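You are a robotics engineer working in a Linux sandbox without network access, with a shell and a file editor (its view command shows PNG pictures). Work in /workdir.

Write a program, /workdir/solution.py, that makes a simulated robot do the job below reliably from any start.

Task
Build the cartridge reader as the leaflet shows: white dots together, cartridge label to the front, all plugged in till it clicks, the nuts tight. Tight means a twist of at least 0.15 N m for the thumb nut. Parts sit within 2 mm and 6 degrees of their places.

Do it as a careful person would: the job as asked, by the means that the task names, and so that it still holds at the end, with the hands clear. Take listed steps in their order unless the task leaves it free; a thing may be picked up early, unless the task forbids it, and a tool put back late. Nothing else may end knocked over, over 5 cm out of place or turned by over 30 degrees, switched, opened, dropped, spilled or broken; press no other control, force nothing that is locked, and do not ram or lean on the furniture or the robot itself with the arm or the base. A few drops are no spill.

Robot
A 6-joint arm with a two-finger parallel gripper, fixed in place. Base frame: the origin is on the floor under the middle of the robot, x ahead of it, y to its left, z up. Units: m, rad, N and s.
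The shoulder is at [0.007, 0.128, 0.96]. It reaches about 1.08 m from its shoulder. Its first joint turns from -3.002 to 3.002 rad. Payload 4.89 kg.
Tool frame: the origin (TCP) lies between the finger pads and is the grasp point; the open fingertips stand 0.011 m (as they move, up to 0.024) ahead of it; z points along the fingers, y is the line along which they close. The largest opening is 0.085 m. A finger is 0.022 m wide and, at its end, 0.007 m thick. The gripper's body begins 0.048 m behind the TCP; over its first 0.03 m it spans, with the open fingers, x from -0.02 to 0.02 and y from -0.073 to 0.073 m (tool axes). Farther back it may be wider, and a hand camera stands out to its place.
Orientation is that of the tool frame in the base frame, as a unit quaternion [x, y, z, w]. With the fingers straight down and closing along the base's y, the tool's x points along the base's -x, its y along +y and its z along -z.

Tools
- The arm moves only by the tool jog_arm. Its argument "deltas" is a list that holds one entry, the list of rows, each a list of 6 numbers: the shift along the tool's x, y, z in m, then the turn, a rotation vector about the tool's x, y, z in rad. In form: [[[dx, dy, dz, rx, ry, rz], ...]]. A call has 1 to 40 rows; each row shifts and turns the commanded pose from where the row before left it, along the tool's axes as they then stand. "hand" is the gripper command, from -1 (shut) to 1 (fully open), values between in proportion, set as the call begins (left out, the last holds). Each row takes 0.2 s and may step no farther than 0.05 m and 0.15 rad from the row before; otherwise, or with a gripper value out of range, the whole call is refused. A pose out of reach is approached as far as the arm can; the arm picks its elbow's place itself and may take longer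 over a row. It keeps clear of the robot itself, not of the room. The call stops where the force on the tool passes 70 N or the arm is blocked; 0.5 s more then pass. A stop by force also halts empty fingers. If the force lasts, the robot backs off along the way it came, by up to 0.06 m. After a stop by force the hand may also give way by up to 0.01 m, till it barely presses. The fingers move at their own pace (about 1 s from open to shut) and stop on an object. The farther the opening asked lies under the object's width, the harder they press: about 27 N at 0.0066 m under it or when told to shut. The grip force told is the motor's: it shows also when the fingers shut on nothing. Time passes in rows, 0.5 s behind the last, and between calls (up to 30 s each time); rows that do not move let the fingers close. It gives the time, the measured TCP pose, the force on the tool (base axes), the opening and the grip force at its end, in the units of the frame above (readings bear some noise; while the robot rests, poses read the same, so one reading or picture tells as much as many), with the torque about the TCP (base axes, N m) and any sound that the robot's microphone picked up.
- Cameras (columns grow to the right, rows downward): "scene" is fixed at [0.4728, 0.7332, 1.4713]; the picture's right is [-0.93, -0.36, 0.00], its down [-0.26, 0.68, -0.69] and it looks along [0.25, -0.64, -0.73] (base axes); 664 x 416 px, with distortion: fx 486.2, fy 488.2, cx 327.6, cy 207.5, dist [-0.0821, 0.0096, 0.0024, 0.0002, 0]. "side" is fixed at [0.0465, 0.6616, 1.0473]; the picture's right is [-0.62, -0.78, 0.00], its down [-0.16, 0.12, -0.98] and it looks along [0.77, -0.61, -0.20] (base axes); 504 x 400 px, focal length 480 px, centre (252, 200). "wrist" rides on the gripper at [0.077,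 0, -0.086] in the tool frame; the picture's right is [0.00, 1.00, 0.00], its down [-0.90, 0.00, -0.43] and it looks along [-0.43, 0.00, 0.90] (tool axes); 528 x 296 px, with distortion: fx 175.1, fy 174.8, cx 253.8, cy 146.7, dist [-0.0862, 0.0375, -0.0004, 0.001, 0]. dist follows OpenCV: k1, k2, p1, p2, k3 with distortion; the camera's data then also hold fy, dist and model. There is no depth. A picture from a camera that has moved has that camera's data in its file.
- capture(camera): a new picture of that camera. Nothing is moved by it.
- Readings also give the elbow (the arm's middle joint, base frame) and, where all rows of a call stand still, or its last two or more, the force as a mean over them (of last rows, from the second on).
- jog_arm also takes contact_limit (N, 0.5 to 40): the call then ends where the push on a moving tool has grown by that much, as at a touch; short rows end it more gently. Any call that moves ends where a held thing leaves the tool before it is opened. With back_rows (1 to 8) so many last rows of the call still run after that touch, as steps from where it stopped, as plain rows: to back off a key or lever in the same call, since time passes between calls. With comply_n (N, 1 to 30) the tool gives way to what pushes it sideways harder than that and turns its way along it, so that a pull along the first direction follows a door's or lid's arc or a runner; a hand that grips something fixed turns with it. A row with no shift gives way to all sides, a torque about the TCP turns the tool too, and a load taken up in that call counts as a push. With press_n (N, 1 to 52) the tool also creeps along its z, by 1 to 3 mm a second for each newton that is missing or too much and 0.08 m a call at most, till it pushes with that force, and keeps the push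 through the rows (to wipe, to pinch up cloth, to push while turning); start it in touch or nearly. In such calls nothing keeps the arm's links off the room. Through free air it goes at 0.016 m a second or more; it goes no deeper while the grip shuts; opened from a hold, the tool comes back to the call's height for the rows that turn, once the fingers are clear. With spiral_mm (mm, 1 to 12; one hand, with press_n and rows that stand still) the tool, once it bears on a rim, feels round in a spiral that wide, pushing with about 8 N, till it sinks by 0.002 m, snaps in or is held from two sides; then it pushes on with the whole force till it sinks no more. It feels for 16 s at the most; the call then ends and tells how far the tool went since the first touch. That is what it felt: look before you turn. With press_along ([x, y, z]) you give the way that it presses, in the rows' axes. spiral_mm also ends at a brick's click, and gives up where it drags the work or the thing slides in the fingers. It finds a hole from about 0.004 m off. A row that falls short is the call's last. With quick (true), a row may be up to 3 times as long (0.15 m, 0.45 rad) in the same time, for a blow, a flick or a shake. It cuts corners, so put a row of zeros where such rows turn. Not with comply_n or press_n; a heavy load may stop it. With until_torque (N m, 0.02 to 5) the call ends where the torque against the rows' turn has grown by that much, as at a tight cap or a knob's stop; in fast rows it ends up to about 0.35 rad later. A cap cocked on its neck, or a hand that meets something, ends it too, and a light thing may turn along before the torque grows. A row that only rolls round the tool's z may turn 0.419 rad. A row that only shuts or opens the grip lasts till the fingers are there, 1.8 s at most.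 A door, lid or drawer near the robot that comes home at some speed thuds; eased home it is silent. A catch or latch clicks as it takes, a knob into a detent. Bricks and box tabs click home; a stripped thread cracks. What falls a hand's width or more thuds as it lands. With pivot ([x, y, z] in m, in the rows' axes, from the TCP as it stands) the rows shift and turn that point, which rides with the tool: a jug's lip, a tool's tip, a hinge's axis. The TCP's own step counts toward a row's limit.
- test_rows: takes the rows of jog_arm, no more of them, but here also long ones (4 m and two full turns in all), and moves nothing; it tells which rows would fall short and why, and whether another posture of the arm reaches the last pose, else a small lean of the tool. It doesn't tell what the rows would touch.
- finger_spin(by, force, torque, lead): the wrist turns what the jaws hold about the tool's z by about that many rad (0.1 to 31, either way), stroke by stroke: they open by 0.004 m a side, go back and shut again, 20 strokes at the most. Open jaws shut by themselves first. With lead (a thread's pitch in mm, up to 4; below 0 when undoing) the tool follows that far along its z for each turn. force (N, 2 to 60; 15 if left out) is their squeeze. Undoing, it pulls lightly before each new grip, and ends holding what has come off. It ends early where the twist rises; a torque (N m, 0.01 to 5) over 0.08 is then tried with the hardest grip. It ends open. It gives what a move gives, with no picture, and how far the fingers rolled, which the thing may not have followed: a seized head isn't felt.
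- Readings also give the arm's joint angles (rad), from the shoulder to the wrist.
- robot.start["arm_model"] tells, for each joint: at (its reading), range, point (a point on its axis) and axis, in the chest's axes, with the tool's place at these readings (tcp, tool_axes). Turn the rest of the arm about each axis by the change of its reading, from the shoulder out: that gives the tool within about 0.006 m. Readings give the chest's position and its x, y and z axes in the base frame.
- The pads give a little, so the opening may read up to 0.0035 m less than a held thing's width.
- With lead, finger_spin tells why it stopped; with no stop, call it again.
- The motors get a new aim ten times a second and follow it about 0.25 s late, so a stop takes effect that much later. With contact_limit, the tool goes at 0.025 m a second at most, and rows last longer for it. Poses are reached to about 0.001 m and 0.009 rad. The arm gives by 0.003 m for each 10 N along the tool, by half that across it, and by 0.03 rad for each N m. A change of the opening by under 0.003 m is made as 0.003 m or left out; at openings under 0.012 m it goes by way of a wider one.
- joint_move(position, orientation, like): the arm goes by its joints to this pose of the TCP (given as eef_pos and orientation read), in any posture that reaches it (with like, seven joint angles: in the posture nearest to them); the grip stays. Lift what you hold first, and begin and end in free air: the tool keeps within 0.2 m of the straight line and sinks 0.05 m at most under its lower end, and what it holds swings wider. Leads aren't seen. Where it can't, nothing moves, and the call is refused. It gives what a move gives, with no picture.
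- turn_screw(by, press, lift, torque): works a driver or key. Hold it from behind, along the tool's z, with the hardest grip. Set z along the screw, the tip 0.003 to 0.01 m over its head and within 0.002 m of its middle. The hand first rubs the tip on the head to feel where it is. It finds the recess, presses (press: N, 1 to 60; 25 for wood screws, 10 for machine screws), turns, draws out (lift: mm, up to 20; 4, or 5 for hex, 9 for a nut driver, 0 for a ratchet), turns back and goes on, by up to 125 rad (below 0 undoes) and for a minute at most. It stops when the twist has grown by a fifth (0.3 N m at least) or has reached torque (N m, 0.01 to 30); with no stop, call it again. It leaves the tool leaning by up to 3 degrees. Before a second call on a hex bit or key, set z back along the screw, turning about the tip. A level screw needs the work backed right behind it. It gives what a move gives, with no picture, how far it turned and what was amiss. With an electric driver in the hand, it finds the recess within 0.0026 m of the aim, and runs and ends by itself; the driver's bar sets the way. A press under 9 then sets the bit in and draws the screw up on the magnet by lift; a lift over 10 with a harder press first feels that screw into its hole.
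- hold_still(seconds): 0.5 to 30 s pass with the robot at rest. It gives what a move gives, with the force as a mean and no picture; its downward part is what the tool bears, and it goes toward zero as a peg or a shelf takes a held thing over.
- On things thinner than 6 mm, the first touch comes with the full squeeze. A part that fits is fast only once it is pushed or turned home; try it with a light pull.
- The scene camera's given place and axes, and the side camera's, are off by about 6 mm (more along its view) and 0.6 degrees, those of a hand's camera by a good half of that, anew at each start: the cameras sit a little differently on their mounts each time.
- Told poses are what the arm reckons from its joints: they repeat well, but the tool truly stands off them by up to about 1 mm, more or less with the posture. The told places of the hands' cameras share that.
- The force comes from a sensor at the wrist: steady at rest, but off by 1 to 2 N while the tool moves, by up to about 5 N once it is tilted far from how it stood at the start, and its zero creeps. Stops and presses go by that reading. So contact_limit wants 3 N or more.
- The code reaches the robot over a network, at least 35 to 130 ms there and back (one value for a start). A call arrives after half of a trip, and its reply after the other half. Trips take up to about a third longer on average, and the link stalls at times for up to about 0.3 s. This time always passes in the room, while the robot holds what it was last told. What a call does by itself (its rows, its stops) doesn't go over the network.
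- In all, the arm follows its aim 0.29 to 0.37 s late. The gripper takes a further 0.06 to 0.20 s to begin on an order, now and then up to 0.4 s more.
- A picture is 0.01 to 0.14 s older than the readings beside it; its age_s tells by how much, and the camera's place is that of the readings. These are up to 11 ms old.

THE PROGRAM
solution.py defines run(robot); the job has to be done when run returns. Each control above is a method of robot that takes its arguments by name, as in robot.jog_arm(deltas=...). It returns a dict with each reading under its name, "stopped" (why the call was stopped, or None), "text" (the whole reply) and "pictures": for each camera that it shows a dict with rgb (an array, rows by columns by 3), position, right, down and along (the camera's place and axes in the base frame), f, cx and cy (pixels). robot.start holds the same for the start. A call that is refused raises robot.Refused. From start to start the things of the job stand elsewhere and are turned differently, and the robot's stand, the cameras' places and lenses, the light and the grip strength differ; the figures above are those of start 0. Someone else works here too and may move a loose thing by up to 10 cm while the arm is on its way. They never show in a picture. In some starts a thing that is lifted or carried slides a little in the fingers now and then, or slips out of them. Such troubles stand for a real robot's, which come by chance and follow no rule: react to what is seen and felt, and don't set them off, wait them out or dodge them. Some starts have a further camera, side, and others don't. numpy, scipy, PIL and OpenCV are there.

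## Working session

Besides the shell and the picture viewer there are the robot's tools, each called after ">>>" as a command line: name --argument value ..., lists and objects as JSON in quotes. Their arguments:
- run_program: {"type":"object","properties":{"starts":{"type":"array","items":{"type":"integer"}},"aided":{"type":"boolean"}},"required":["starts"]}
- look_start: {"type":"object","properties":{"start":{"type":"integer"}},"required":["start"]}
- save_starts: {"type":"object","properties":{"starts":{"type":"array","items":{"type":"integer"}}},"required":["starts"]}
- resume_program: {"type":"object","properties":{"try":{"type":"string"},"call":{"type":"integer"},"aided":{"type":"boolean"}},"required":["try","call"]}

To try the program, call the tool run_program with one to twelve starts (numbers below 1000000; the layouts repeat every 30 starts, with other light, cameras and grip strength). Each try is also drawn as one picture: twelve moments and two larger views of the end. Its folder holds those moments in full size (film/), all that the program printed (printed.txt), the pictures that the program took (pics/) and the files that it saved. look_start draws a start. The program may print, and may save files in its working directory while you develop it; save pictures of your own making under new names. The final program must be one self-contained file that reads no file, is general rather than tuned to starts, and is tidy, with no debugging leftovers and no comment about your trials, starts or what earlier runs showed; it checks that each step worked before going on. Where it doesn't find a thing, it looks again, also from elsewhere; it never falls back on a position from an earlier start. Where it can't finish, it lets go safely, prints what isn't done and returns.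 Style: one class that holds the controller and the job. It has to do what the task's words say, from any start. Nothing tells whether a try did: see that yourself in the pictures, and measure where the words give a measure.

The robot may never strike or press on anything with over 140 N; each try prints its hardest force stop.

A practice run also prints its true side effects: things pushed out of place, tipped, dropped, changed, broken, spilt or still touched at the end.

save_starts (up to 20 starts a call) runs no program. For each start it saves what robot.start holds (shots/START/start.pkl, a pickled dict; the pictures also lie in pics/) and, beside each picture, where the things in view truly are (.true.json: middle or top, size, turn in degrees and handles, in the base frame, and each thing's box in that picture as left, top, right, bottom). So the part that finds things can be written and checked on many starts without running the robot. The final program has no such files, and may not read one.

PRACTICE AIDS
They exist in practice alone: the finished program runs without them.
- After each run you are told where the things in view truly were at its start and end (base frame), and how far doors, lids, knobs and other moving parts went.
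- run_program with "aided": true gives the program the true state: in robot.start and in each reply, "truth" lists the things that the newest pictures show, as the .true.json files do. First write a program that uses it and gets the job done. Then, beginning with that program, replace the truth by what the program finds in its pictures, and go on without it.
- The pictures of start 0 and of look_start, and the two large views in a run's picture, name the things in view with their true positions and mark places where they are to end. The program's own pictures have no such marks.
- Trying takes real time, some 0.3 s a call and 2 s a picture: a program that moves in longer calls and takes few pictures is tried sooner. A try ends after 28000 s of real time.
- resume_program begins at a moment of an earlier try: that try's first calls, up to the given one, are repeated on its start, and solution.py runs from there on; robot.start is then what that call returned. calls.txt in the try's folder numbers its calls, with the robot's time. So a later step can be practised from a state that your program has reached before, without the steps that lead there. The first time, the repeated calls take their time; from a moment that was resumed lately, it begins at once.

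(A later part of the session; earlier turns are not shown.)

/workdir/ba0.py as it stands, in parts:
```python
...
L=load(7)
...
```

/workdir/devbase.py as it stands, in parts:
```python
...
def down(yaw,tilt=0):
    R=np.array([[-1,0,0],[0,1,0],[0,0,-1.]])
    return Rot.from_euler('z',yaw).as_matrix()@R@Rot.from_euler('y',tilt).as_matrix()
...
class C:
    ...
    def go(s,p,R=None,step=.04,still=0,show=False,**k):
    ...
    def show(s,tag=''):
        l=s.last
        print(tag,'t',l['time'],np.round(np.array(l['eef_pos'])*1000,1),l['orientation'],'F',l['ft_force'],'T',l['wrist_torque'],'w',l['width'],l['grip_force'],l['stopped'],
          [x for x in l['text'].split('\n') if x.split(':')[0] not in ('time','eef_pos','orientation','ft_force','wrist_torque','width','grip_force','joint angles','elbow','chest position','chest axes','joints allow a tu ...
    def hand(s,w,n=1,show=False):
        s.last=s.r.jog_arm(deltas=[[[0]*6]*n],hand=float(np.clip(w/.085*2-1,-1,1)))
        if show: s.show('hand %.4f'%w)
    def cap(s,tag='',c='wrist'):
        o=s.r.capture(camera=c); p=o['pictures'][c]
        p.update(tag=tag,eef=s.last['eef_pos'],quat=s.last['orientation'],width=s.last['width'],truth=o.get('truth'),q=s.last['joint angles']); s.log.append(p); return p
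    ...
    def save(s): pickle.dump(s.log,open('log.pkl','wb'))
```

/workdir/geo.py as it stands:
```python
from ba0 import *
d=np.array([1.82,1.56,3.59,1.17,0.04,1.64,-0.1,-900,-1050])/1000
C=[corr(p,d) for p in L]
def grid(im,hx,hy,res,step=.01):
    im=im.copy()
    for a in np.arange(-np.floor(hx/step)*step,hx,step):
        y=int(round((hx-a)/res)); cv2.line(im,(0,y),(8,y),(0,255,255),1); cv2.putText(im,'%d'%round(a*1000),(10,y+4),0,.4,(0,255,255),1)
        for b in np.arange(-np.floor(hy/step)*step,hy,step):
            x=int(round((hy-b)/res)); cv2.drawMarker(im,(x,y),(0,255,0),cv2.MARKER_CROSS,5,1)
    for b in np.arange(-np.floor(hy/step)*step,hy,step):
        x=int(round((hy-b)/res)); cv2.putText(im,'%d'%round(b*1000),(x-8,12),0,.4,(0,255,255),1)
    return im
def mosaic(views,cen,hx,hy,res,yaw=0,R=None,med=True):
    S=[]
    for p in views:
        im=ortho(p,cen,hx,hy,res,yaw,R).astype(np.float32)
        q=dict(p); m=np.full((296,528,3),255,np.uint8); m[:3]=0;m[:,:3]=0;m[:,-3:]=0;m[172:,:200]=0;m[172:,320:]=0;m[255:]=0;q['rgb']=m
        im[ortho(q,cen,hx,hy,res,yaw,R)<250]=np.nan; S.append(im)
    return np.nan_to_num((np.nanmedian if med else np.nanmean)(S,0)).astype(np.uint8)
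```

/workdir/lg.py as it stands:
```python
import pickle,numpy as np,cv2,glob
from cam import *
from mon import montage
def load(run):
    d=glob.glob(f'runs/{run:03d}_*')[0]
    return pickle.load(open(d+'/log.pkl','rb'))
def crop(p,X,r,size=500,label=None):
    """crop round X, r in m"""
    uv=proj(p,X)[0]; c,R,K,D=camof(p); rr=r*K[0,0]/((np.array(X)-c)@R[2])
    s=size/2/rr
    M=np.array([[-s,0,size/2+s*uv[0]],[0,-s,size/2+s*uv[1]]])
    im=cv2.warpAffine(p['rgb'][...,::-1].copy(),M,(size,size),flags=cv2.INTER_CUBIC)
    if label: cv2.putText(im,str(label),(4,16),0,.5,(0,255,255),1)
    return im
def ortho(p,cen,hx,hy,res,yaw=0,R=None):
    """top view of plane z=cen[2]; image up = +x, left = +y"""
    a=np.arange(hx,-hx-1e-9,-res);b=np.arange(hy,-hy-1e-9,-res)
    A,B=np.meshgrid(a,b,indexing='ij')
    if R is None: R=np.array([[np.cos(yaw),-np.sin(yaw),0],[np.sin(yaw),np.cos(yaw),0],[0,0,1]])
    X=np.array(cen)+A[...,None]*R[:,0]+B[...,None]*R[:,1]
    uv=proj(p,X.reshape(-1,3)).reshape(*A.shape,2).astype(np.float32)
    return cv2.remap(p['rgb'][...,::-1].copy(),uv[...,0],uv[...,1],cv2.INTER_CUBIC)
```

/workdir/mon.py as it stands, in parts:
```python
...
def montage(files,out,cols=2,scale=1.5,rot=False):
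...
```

View /workdir/v/a.png

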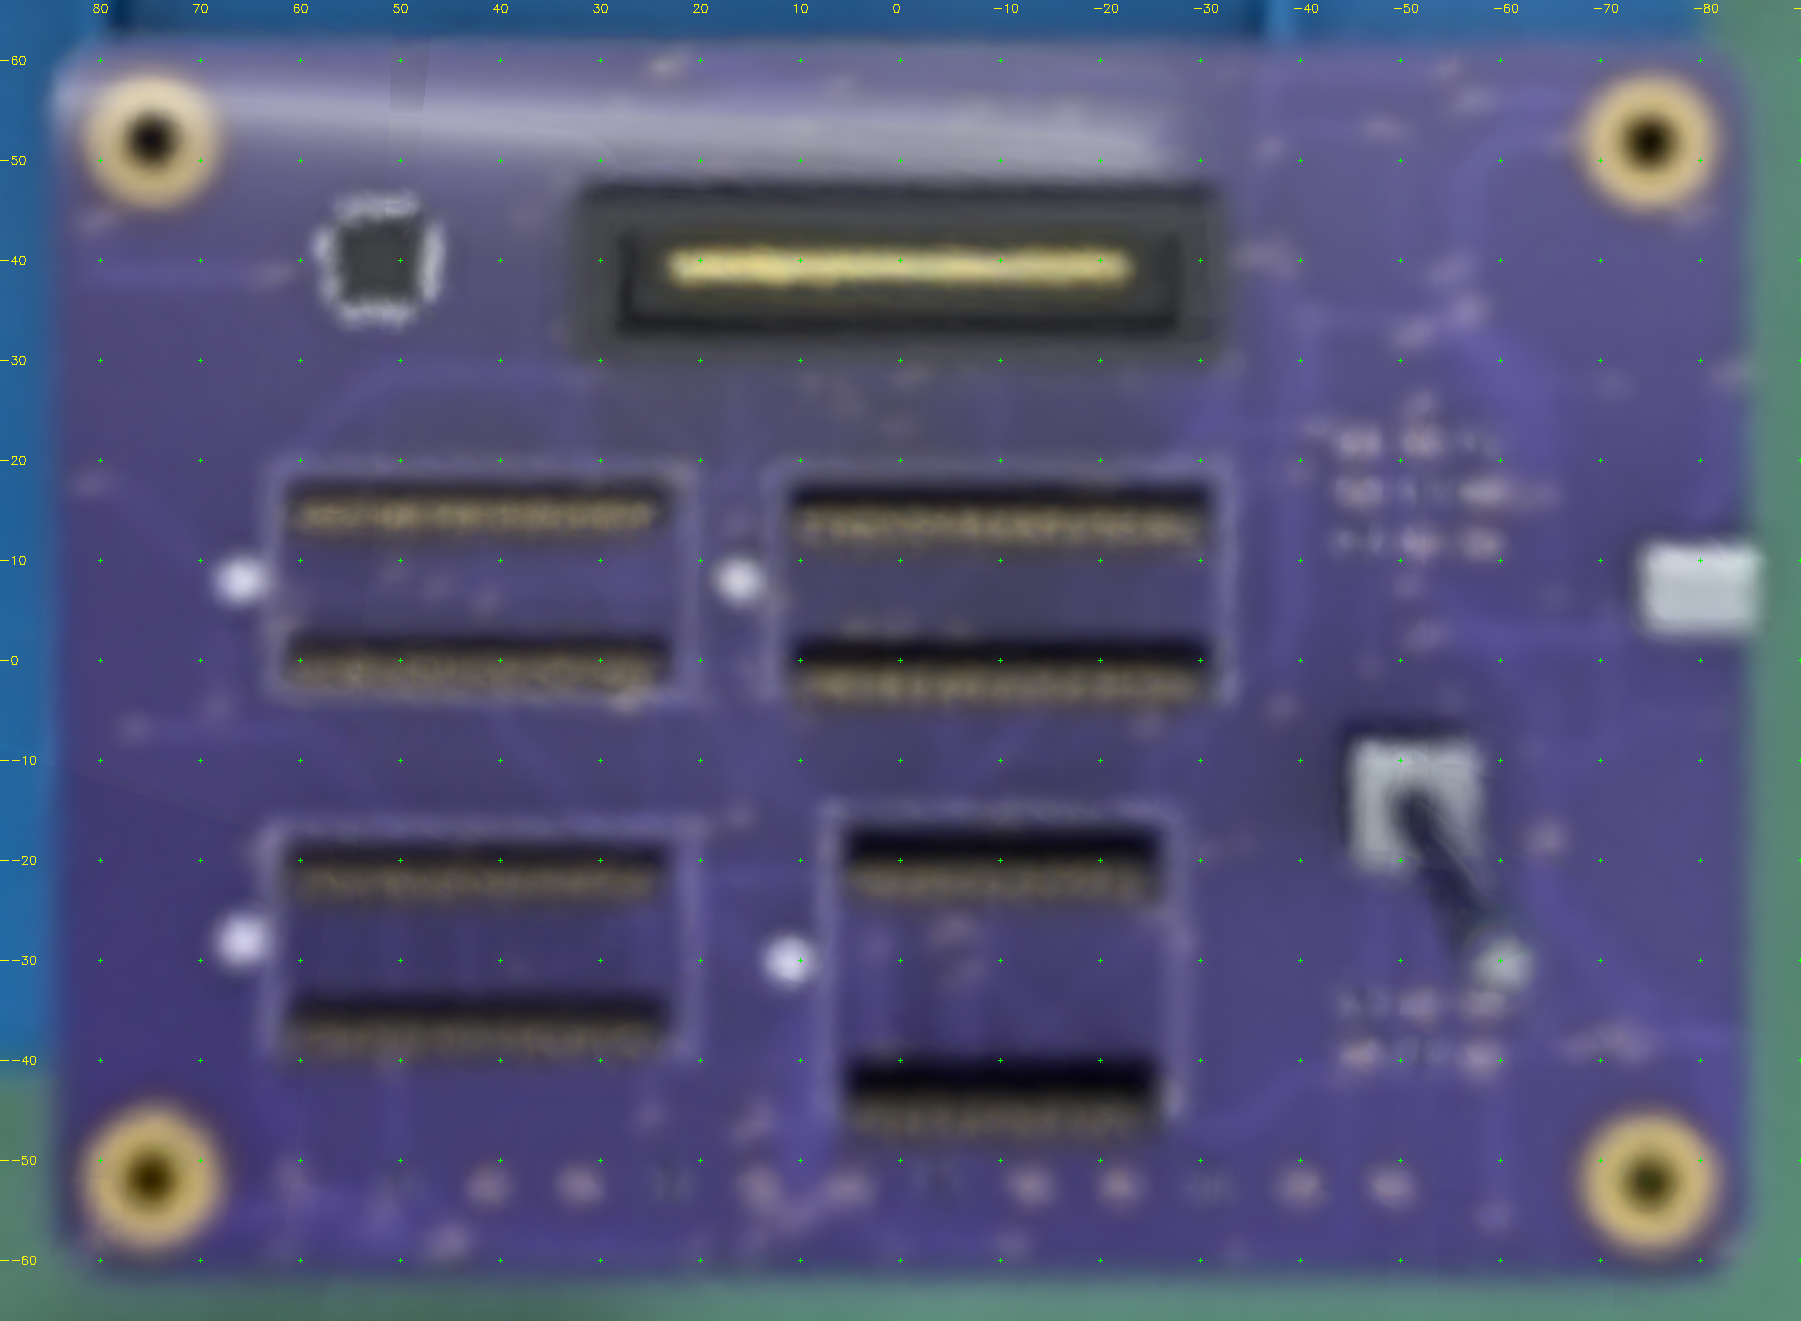

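View /workdir/v/b.png

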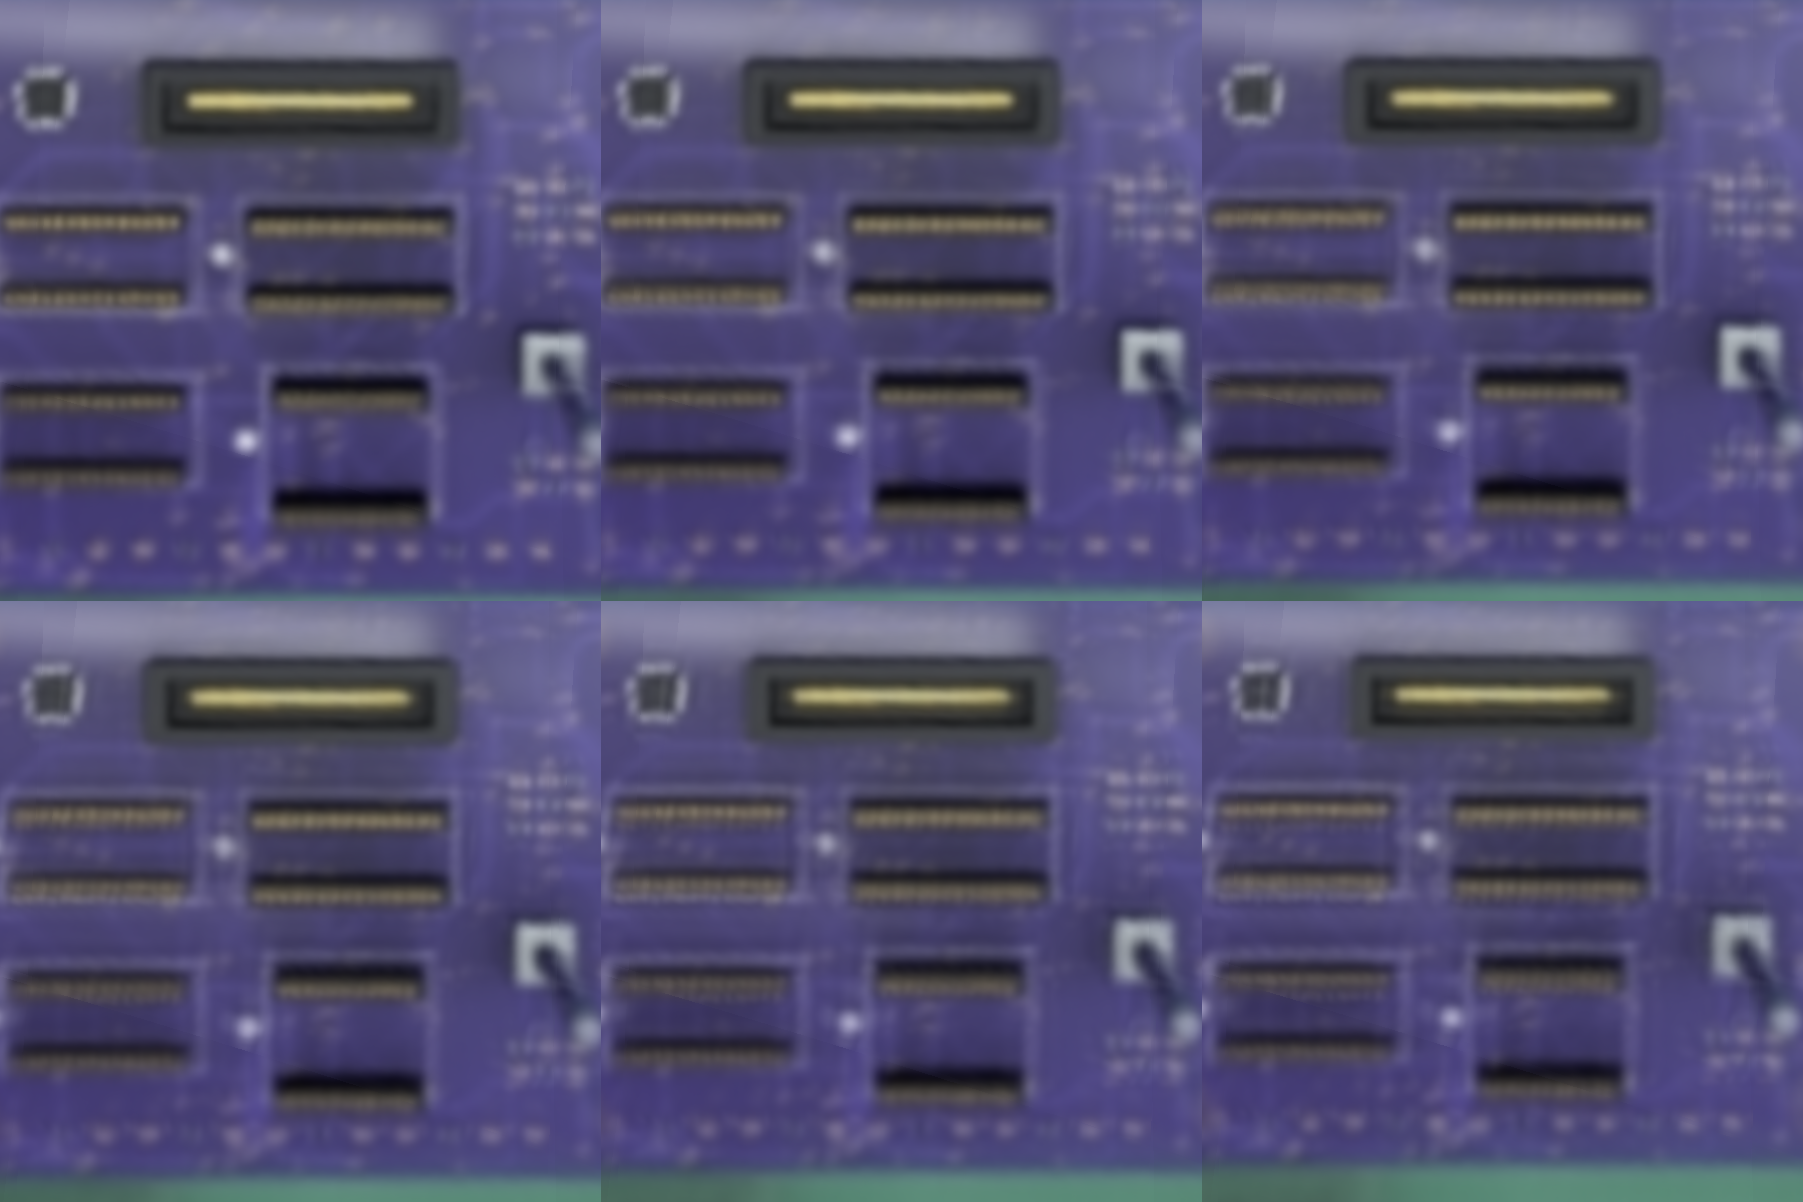

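```bash
cd /workdir; python3 -W ignore - <<'E'
from geo import *
for i in list(range(0,15))+list(range(32,56)):
    p=L[i];print(i,np.round(p['position'],3),p['eef'],np.round(np.degrees(np.arctan2(-p['right'][0],p['right'][1]))),p['q'])
E
cat runs/007_start0/printed.txt
```

```text
0 [0.799 0.136 0.93 ] [0.8767, 0.1356, 0.844] 0.0 [0.002, 0.946, 0.0, 0.941, 1.885, 1.571, 0.0]
1 [0.708 0.136 0.936] [0.7852, 0.1357, 0.8502] 0.0 [0.002, 0.723, 0.0, 1.346, 2.066, 1.571, 0.0]
2 [0.754 0.136 0.914] [0.8539, 0.1357, 0.8545] 0.0 [0.002, 0.77, 0.0, 1.363, 2.429, 1.573, 0.002]
3 [0.799 0.135 0.93 ] [0.8001, 0.0582, 0.844] -90.0 [-0.103, 0.738, 0.0, 1.335, 2.075, 1.573, 1.466]
4 [0.798 0.227 0.936] [0.7993, 0.15, 0.8507] -90.0 [0.023, 0.757, 0.0, 1.281, 2.04, 1.573, 1.59]
5 [0.798 0.18  0.914] [0.7997, 0.0812, 0.8545] -90.0 [0.024, 0.766, 0.0, 1.283, 2.042, 1.869, 1.593]
6 [0.798 0.136 0.93 ] [0.7333, 0.0963, 0.8441] -149.0 [-0.056, 0.611, 0.0, 1.562, 2.173, 1.571, 2.541]
7 [0.876 0.183 0.936] [0.8115, 0.1435, 0.8503] -149.0 [0.012, 0.782, 0.0, 1.234, 2.016, 1.571, 2.611]
8 [0.836 0.158 0.914] [0.7525, 0.1073, 0.8541] -149.0 [0.012, 0.775, 0.0, 1.196, 1.712, 1.717, 2.63]
9 [0.799 0.136 0.931] [0.8002, 0.2124, 0.8444] 90.0 [0.106, 0.801, 0.0, 1.216, 2.016, 1.576, -1.463]
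10 [0.799 0.045 0.937] [0.8001, 0.1213, 0.851] 90.0 [-0.017, 0.747, 0.0, 1.297, 2.044, 1.573, -1.585]
11 [0.799 0.091 0.914] [0.7996, 0.1899, 0.8546] 90.0 [-0.021, 0.754, 0.0, 1.304, 2.049, 1.271, -1.59]
12 [0.799 0.135 0.931] [0.7336, 0.1747, 0.845] 149.0 [0.059, 0.641, 0.0, 1.506, 2.147, 1.567, -2.541]
13 [0.877 0.088 0.936] [0.8118, 0.128, 0.8509] 149.0 [-0.009, 0.777, 0.0, 1.243, 2.016, 1.567, -2.608]
14 [0.838 0.113 0.914] [0.7536, 0.1639, 0.8549] 149.0 [-0.009, 0.771, 0.0, 1.201, 1.712, 1.421, -2.63]
32 [0.8   0.375 0.974] [0.8725, 0.3757, 0.883] -0.0 [0.278, 1.325, 0.0, 0.073, 1.34, 1.548, 0.278]
33 [0.805 0.376 0.954] [0.9002, 0.3761, 0.8882] -0.0 [0.291, 1.077, 0.0, 0.648, 1.95, 1.635, 0.286]
34 [0.753 0.376 0.905] [0.8636, 0.3757, 0.8701] 0.0 [0.33, 0.911, 0.0, 1.171, 2.594, 1.733, 0.288]
35 [0.689 0.375 0.888] [0.8, 0.3757, 0.8529] 0.0 [0.36, 0.819, 0.0, 1.405, 2.731, 1.747, 0.314]
36 [0.801 0.375 0.974] [0.8257, 0.4236, 0.8719] 90.0 [0.452, 1.065, 0.0, 0.703, 1.847, 1.939, -1.101]
37 [0.805 0.375 0.954] [0.8259, 0.452, 0.8707] 90.0 [0.407, 0.99, 0.0, 0.864, 2.075, 1.66, -1.171]
38 [0.814 0.313 0.919] [0.8282, 0.4119, 0.8613] 90.0 [0.274, 0.894, 0.0, 1.127, 2.328, 1.344, -1.299]
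39 [0.814 0.248 0.917] [0.8286, 0.3465, 0.8593] 90.0 [0.192, 0.834, 0.0, 1.243, 2.365, 1.319, -1.381]
40 [0.8   0.374 0.974] [0.7798, 0.3866, 0.8609] 167.0 [0.405, 0.796, 0.0, 1.407, 2.669, 1.831, -2.546]
41 [0.805 0.375 0.954] [0.7531, 0.3938, 0.8533] 166.0 [0.374, 0.78, 0.0, 1.312, 2.311, 1.653, -2.532]
42 [0.872 0.36  0.933] [0.794, 0.3841, 0.8526] 167.0 [0.295, 0.949, 0.0, 0.908, 1.824, 1.487, -2.615]
43 [0.934 0.345 0.947] [0.8559, 0.3688, 0.8663] 167.0 [0.257, 1.115, 0.0, 0.548, 1.628, 1.487, -2.651]
44 [0.8   0.374 0.973] [0.8254, 0.3271, 0.8714] -90.0 [0.166, 0.798, 0.0, 1.276, 2.354, 1.309, 1.731]
45 [0.806 0.376 0.955] [0.8265, 0.299, 0.8711] -90.0 [0.223, 0.81, 0.0, 1.21, 2.251, 1.621, 1.789]
46 [0.812 0.437 0.92 ] [0.8277, 0.3389, 0.8618] -90.0 [0.358, 0.942, 0.0, 0.979, 2.037, 1.93, 1.937]
47 [0.813 0.503 0.918] [0.8277, 0.4041, 0.8599] -90.0 [0.431, 1.045, 0.0, 0.777, 1.908, 1.939, 2.018]
48 [ 0.777 -0.08   0.966] [0.8724, -0.0796, 0.9006] 0.0 [-0.283, 0.756, 0.0, 1.223, 2.203, 1.503, -0.278]
49 [ 0.658 -0.08   0.906] [0.7694, -0.0795, 0.8717] 0.0 [-0.365, 0.555, 0.0, 1.847, 2.906, 1.386, -0.316]
50 [ 0.777 -0.079  0.967] [0.7976, -0.0024, 0.8836] 90.0 [-0.202, 0.604, 0.0, 1.543, 2.379, 1.522, -1.77]
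51 [ 0.785 -0.21   0.936] [0.7992, -0.1107, 0.879] 90.0 [-0.452, 0.658, 0.0, 1.449, 2.182, 1.196, -2.046]
52 [ 0.777 -0.08   0.966] [0.7988, -0.1563, 0.8827] -90.0 [-0.419, 0.642, 0.0, 1.477, 2.334, 1.473, 1.159]
53 [0.784 0.05  0.937] [0.7987, -0.049, 0.8787] -90.0 [-0.164, 0.642, 0.0, 1.539, 2.463, 1.829, 1.403]
54 [ 0.778 -0.08   0.966] [0.7259, -0.0978, 0.8658] -166.0 [-0.379, 0.504, 0.0, 1.765, 2.485, 1.48, 2.529]
55 [ 0.907 -0.048  0.965] [0.8279, -0.0719, 0.8852] -166.0 [-0.243, 0.791, 0.0, 1.115, 1.868, 1.649, 2.663]
```

```bash
cd /workdir
python3 -W ignore - <<'E'
from geo import *
P=np.load('P0.npy');cen=P.mean(0);v=P[0]+P[1]-P[2]-P[3];yaw=np.arctan2(v[1],v[0])
Rz=Rot.from_euler('z',yaw).as_matrix()
ims=[]
for z in (.008,.010,.012,.014):
    ims.append(grid(mosaic([C[i] for i in (34,35,38,39,42,43,46,47)],cen+Rz@[.039,0,z],.02,.045,.0001,yaw,med=False),.02,.045,.0001))
for z in (.026,.030,.034,.038):
    ims.append(grid(mosaic([C[i] for i in (34,35,38,39,42,43,46,47)],cen+Rz@[-.012,-.05,z],.02,.045,.0001,yaw,med=False),.02,.045,.0001))
montage(ims,'v/a.png',2,1)
ims=[]
for z in (.75,.752,.754,.756):
    ims.append(grid(mosaic([C[i] for i in range(15)],[.8,.136,z],.07,.095,.00022,0,med=False),.07,.095,.00022))
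montage(ims,'v/b.png',2,1)
ims=[]
for z in (.765,.768,.775,.778):
    ims.append(grid(mosaic([C[i] for i in range(48,56)],[.85,-.079,z],.07,.095,.00022,0,med=False),.07,.095,.00022))
montage(ims,'v/c.png',2,1)
E
```

```text
(no output)
```

View /workdir/v/a.png

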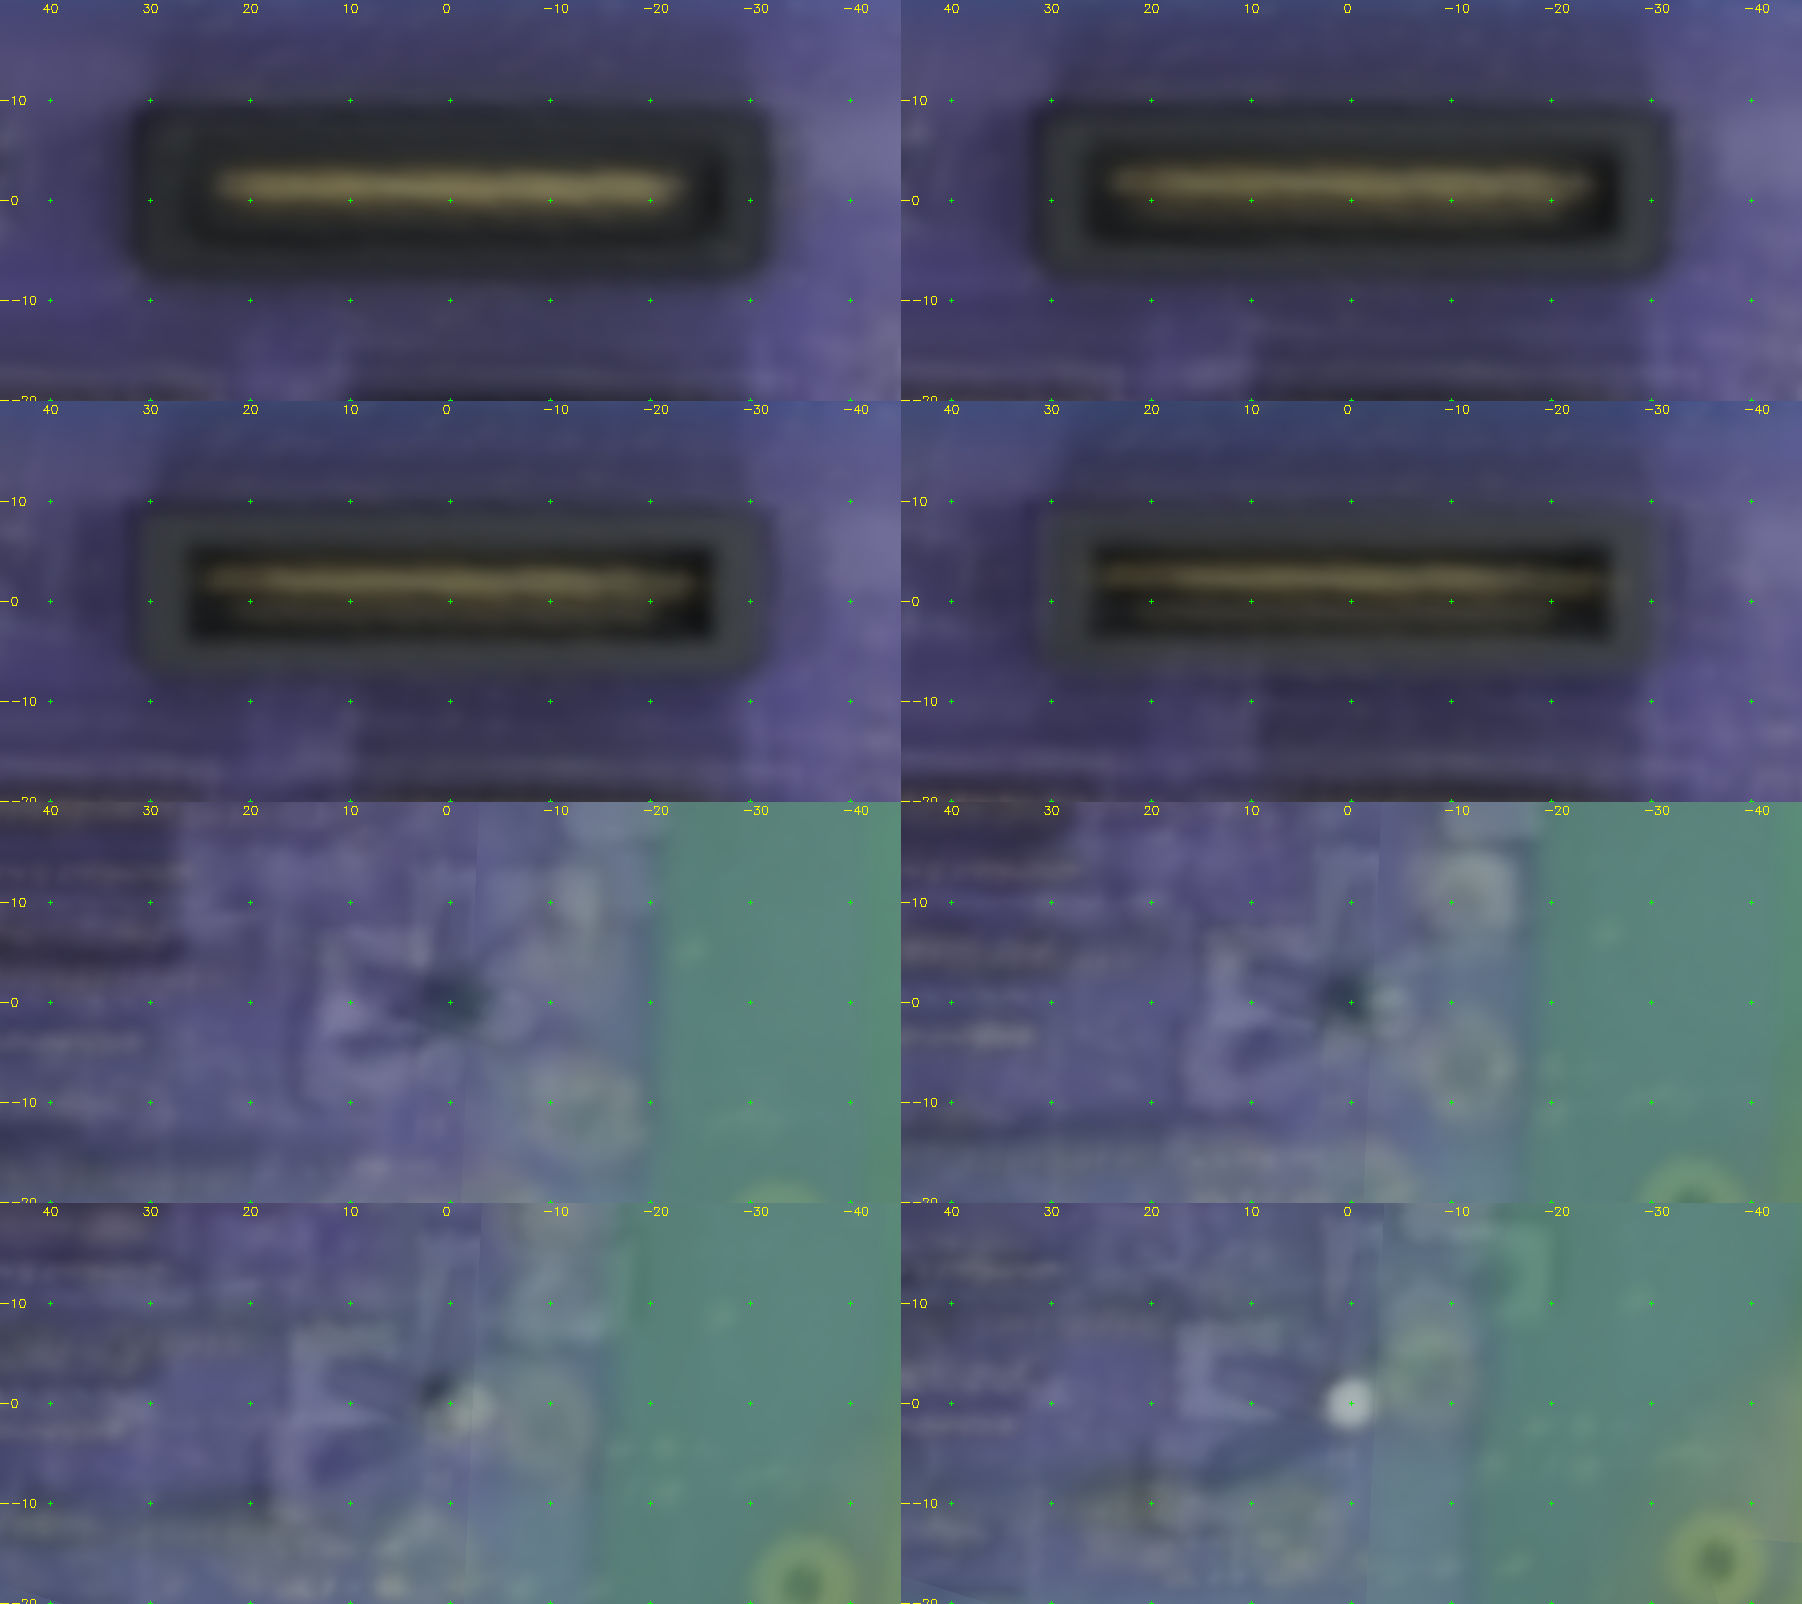

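View /workdir/v/b.png

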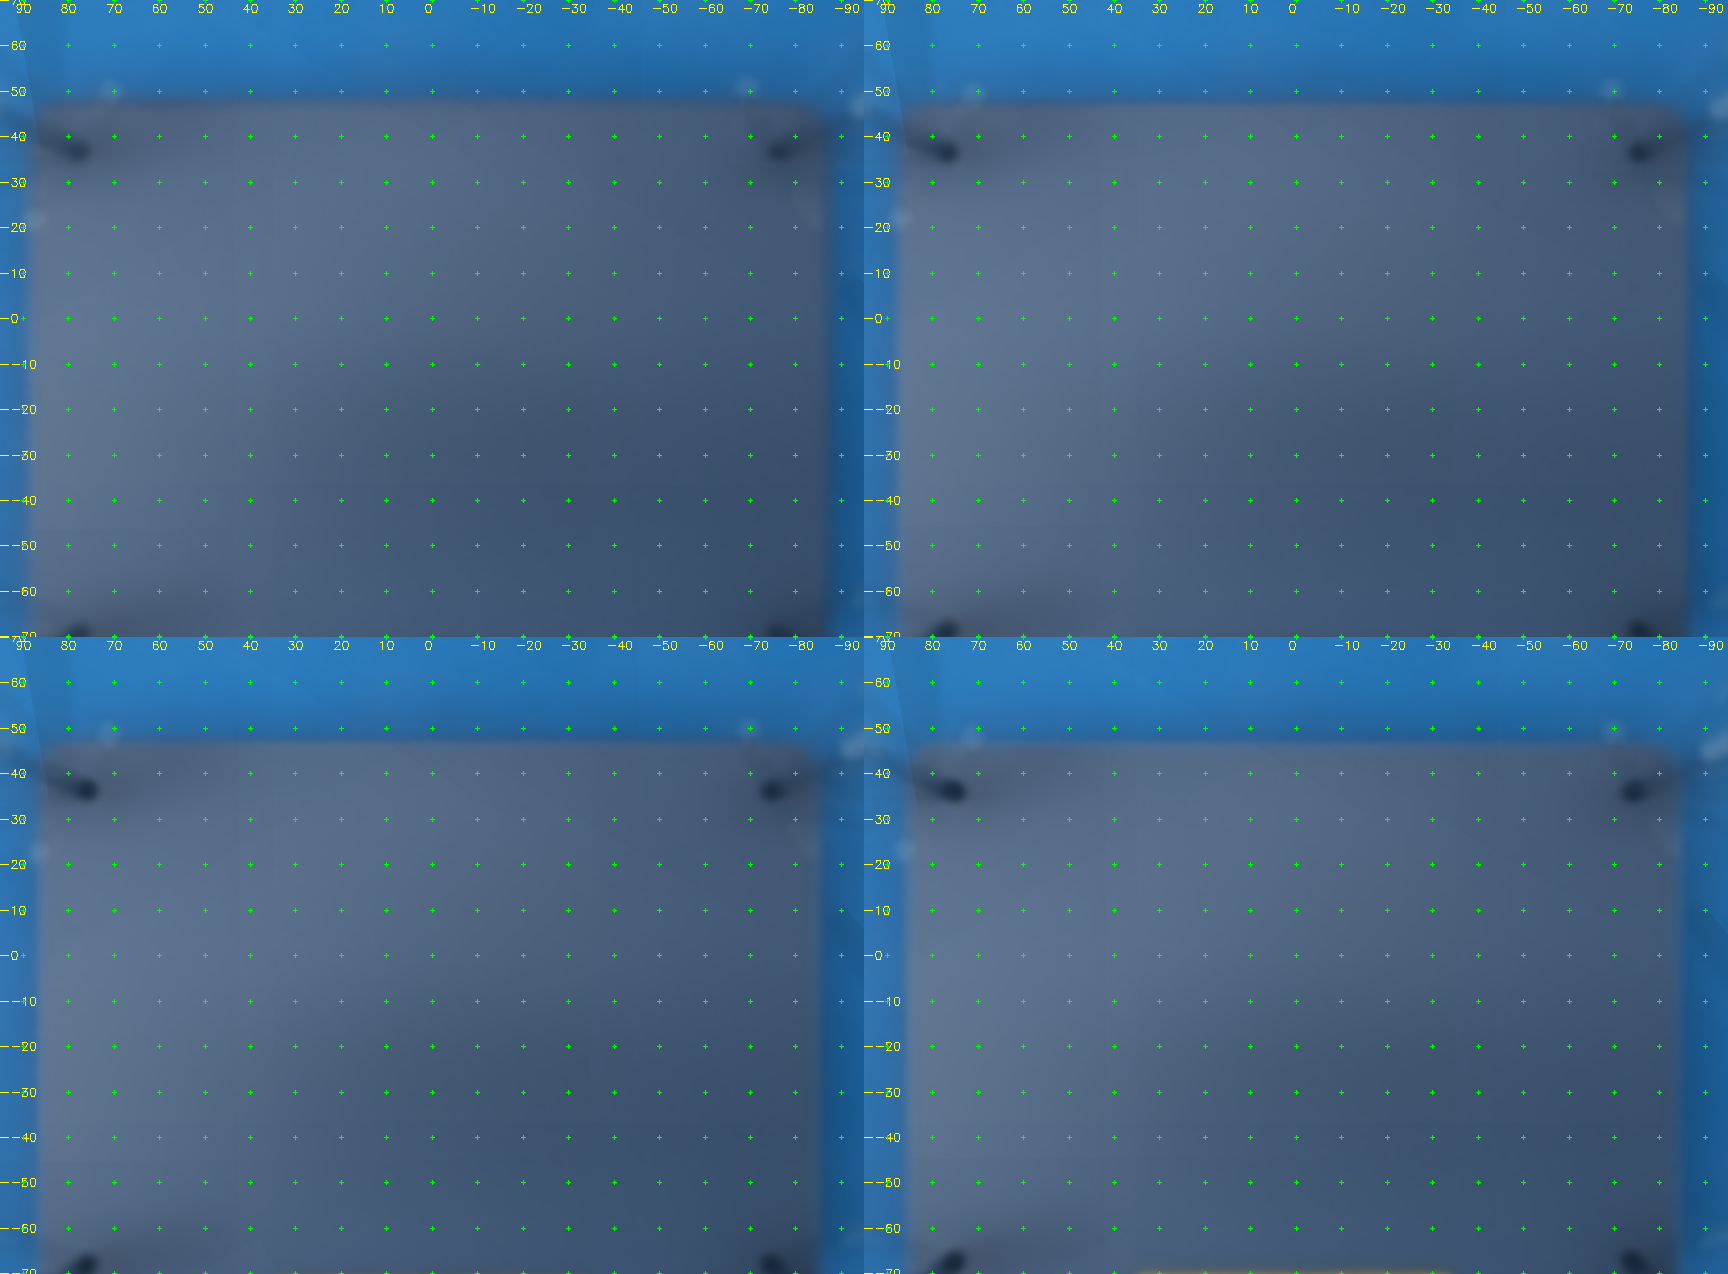

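View /workdir/v/c.png

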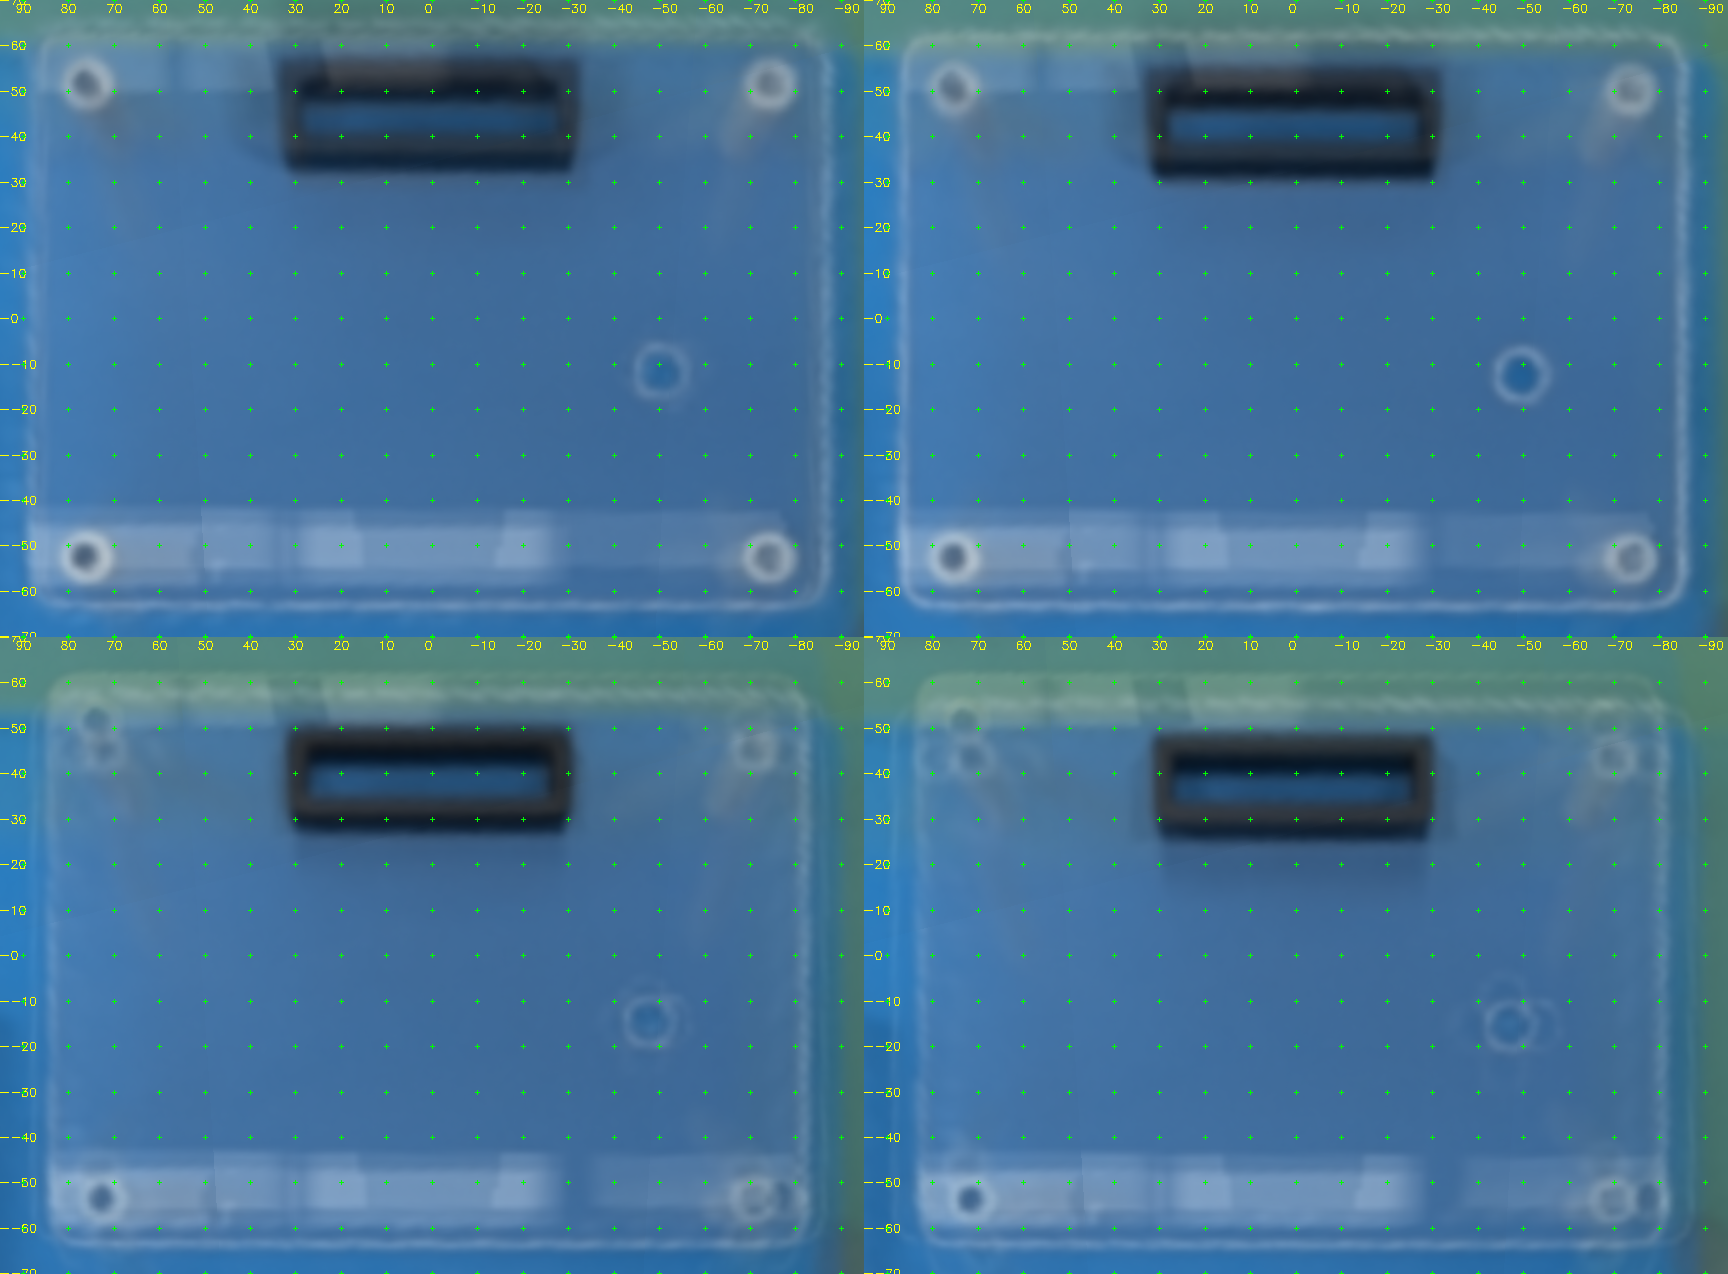

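```bash
cd /workdir
python3 -W ignore - <<'E'
from geo import *
ims=[]
for z in (.790,.794,.798,.802,.806):
  for X in ([.8365,.2115],[.8365,.0615],[.7325,.2115],[.7325,.0615]):
    ims.append(grid(mosaic([C[i] for i in range(17)],X+[z],.012,.012,.0001,0,med=False),.012,.012,.0001))
montage([ims[j*4+i] for i in range(4) for j in range(5)],'v/a.png',5,.8)
E
cat > e.py <<'E'
def run(robot):
    c=C(robot)
    c.go([.68,.2,.9],down(0))
    for w in [.085,.06,.045,.035,.025,.015,0]:
        c.go([.68,.2,.775]); c.hand(w); 
        c.go([.68,.2,.745],step=.002,contact_limit=3)
        c.cap('touch')
    c.go([.68,.2,.8]); c.hand(.03)
    c.go([.6475,.0585,.80],still=1); c.cap('pre')
    c.go([.6475,.0585,.7695],step=.01,still=1,show=True); c.cap('at')
    c.hand(0,show=True); c.cap('grip')
    c.go([.6475,.0585,.84],show=True); c.cap('lift')
    S=np.array([.7325,.0615,0])
    for dx,dy in [(0,0),(1,0),(-1,0),(0,1),(0,-1),(2,0),(-2,0),(0,2),(0,-2),(3,0),(0,-3)]:
        o=np.array([dx,dy,0])/1000
        c.go(S+o+[0,0,.835],still=1)
        if dx==dy==0: c.cap('hover')
        c.go(S+o+[0,0,.805],step=.002,contact_limit=5); c.show((dx,dy))
        c.go(c.p*[1,1,0]+[0,0,.835])
    c.cap('end')
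    c.go(S+[0,0,.835],still=1)
    c.go(S+[0,0,.77],step=.002,contact_limit=5); c.cap('down')
    c.hand(.03,show=True); c.go(S+[0,0,.86]); c.cap('done')
    c.save()
E
cat devbase.py e.py > solution.py
```

```text
(no output)
```

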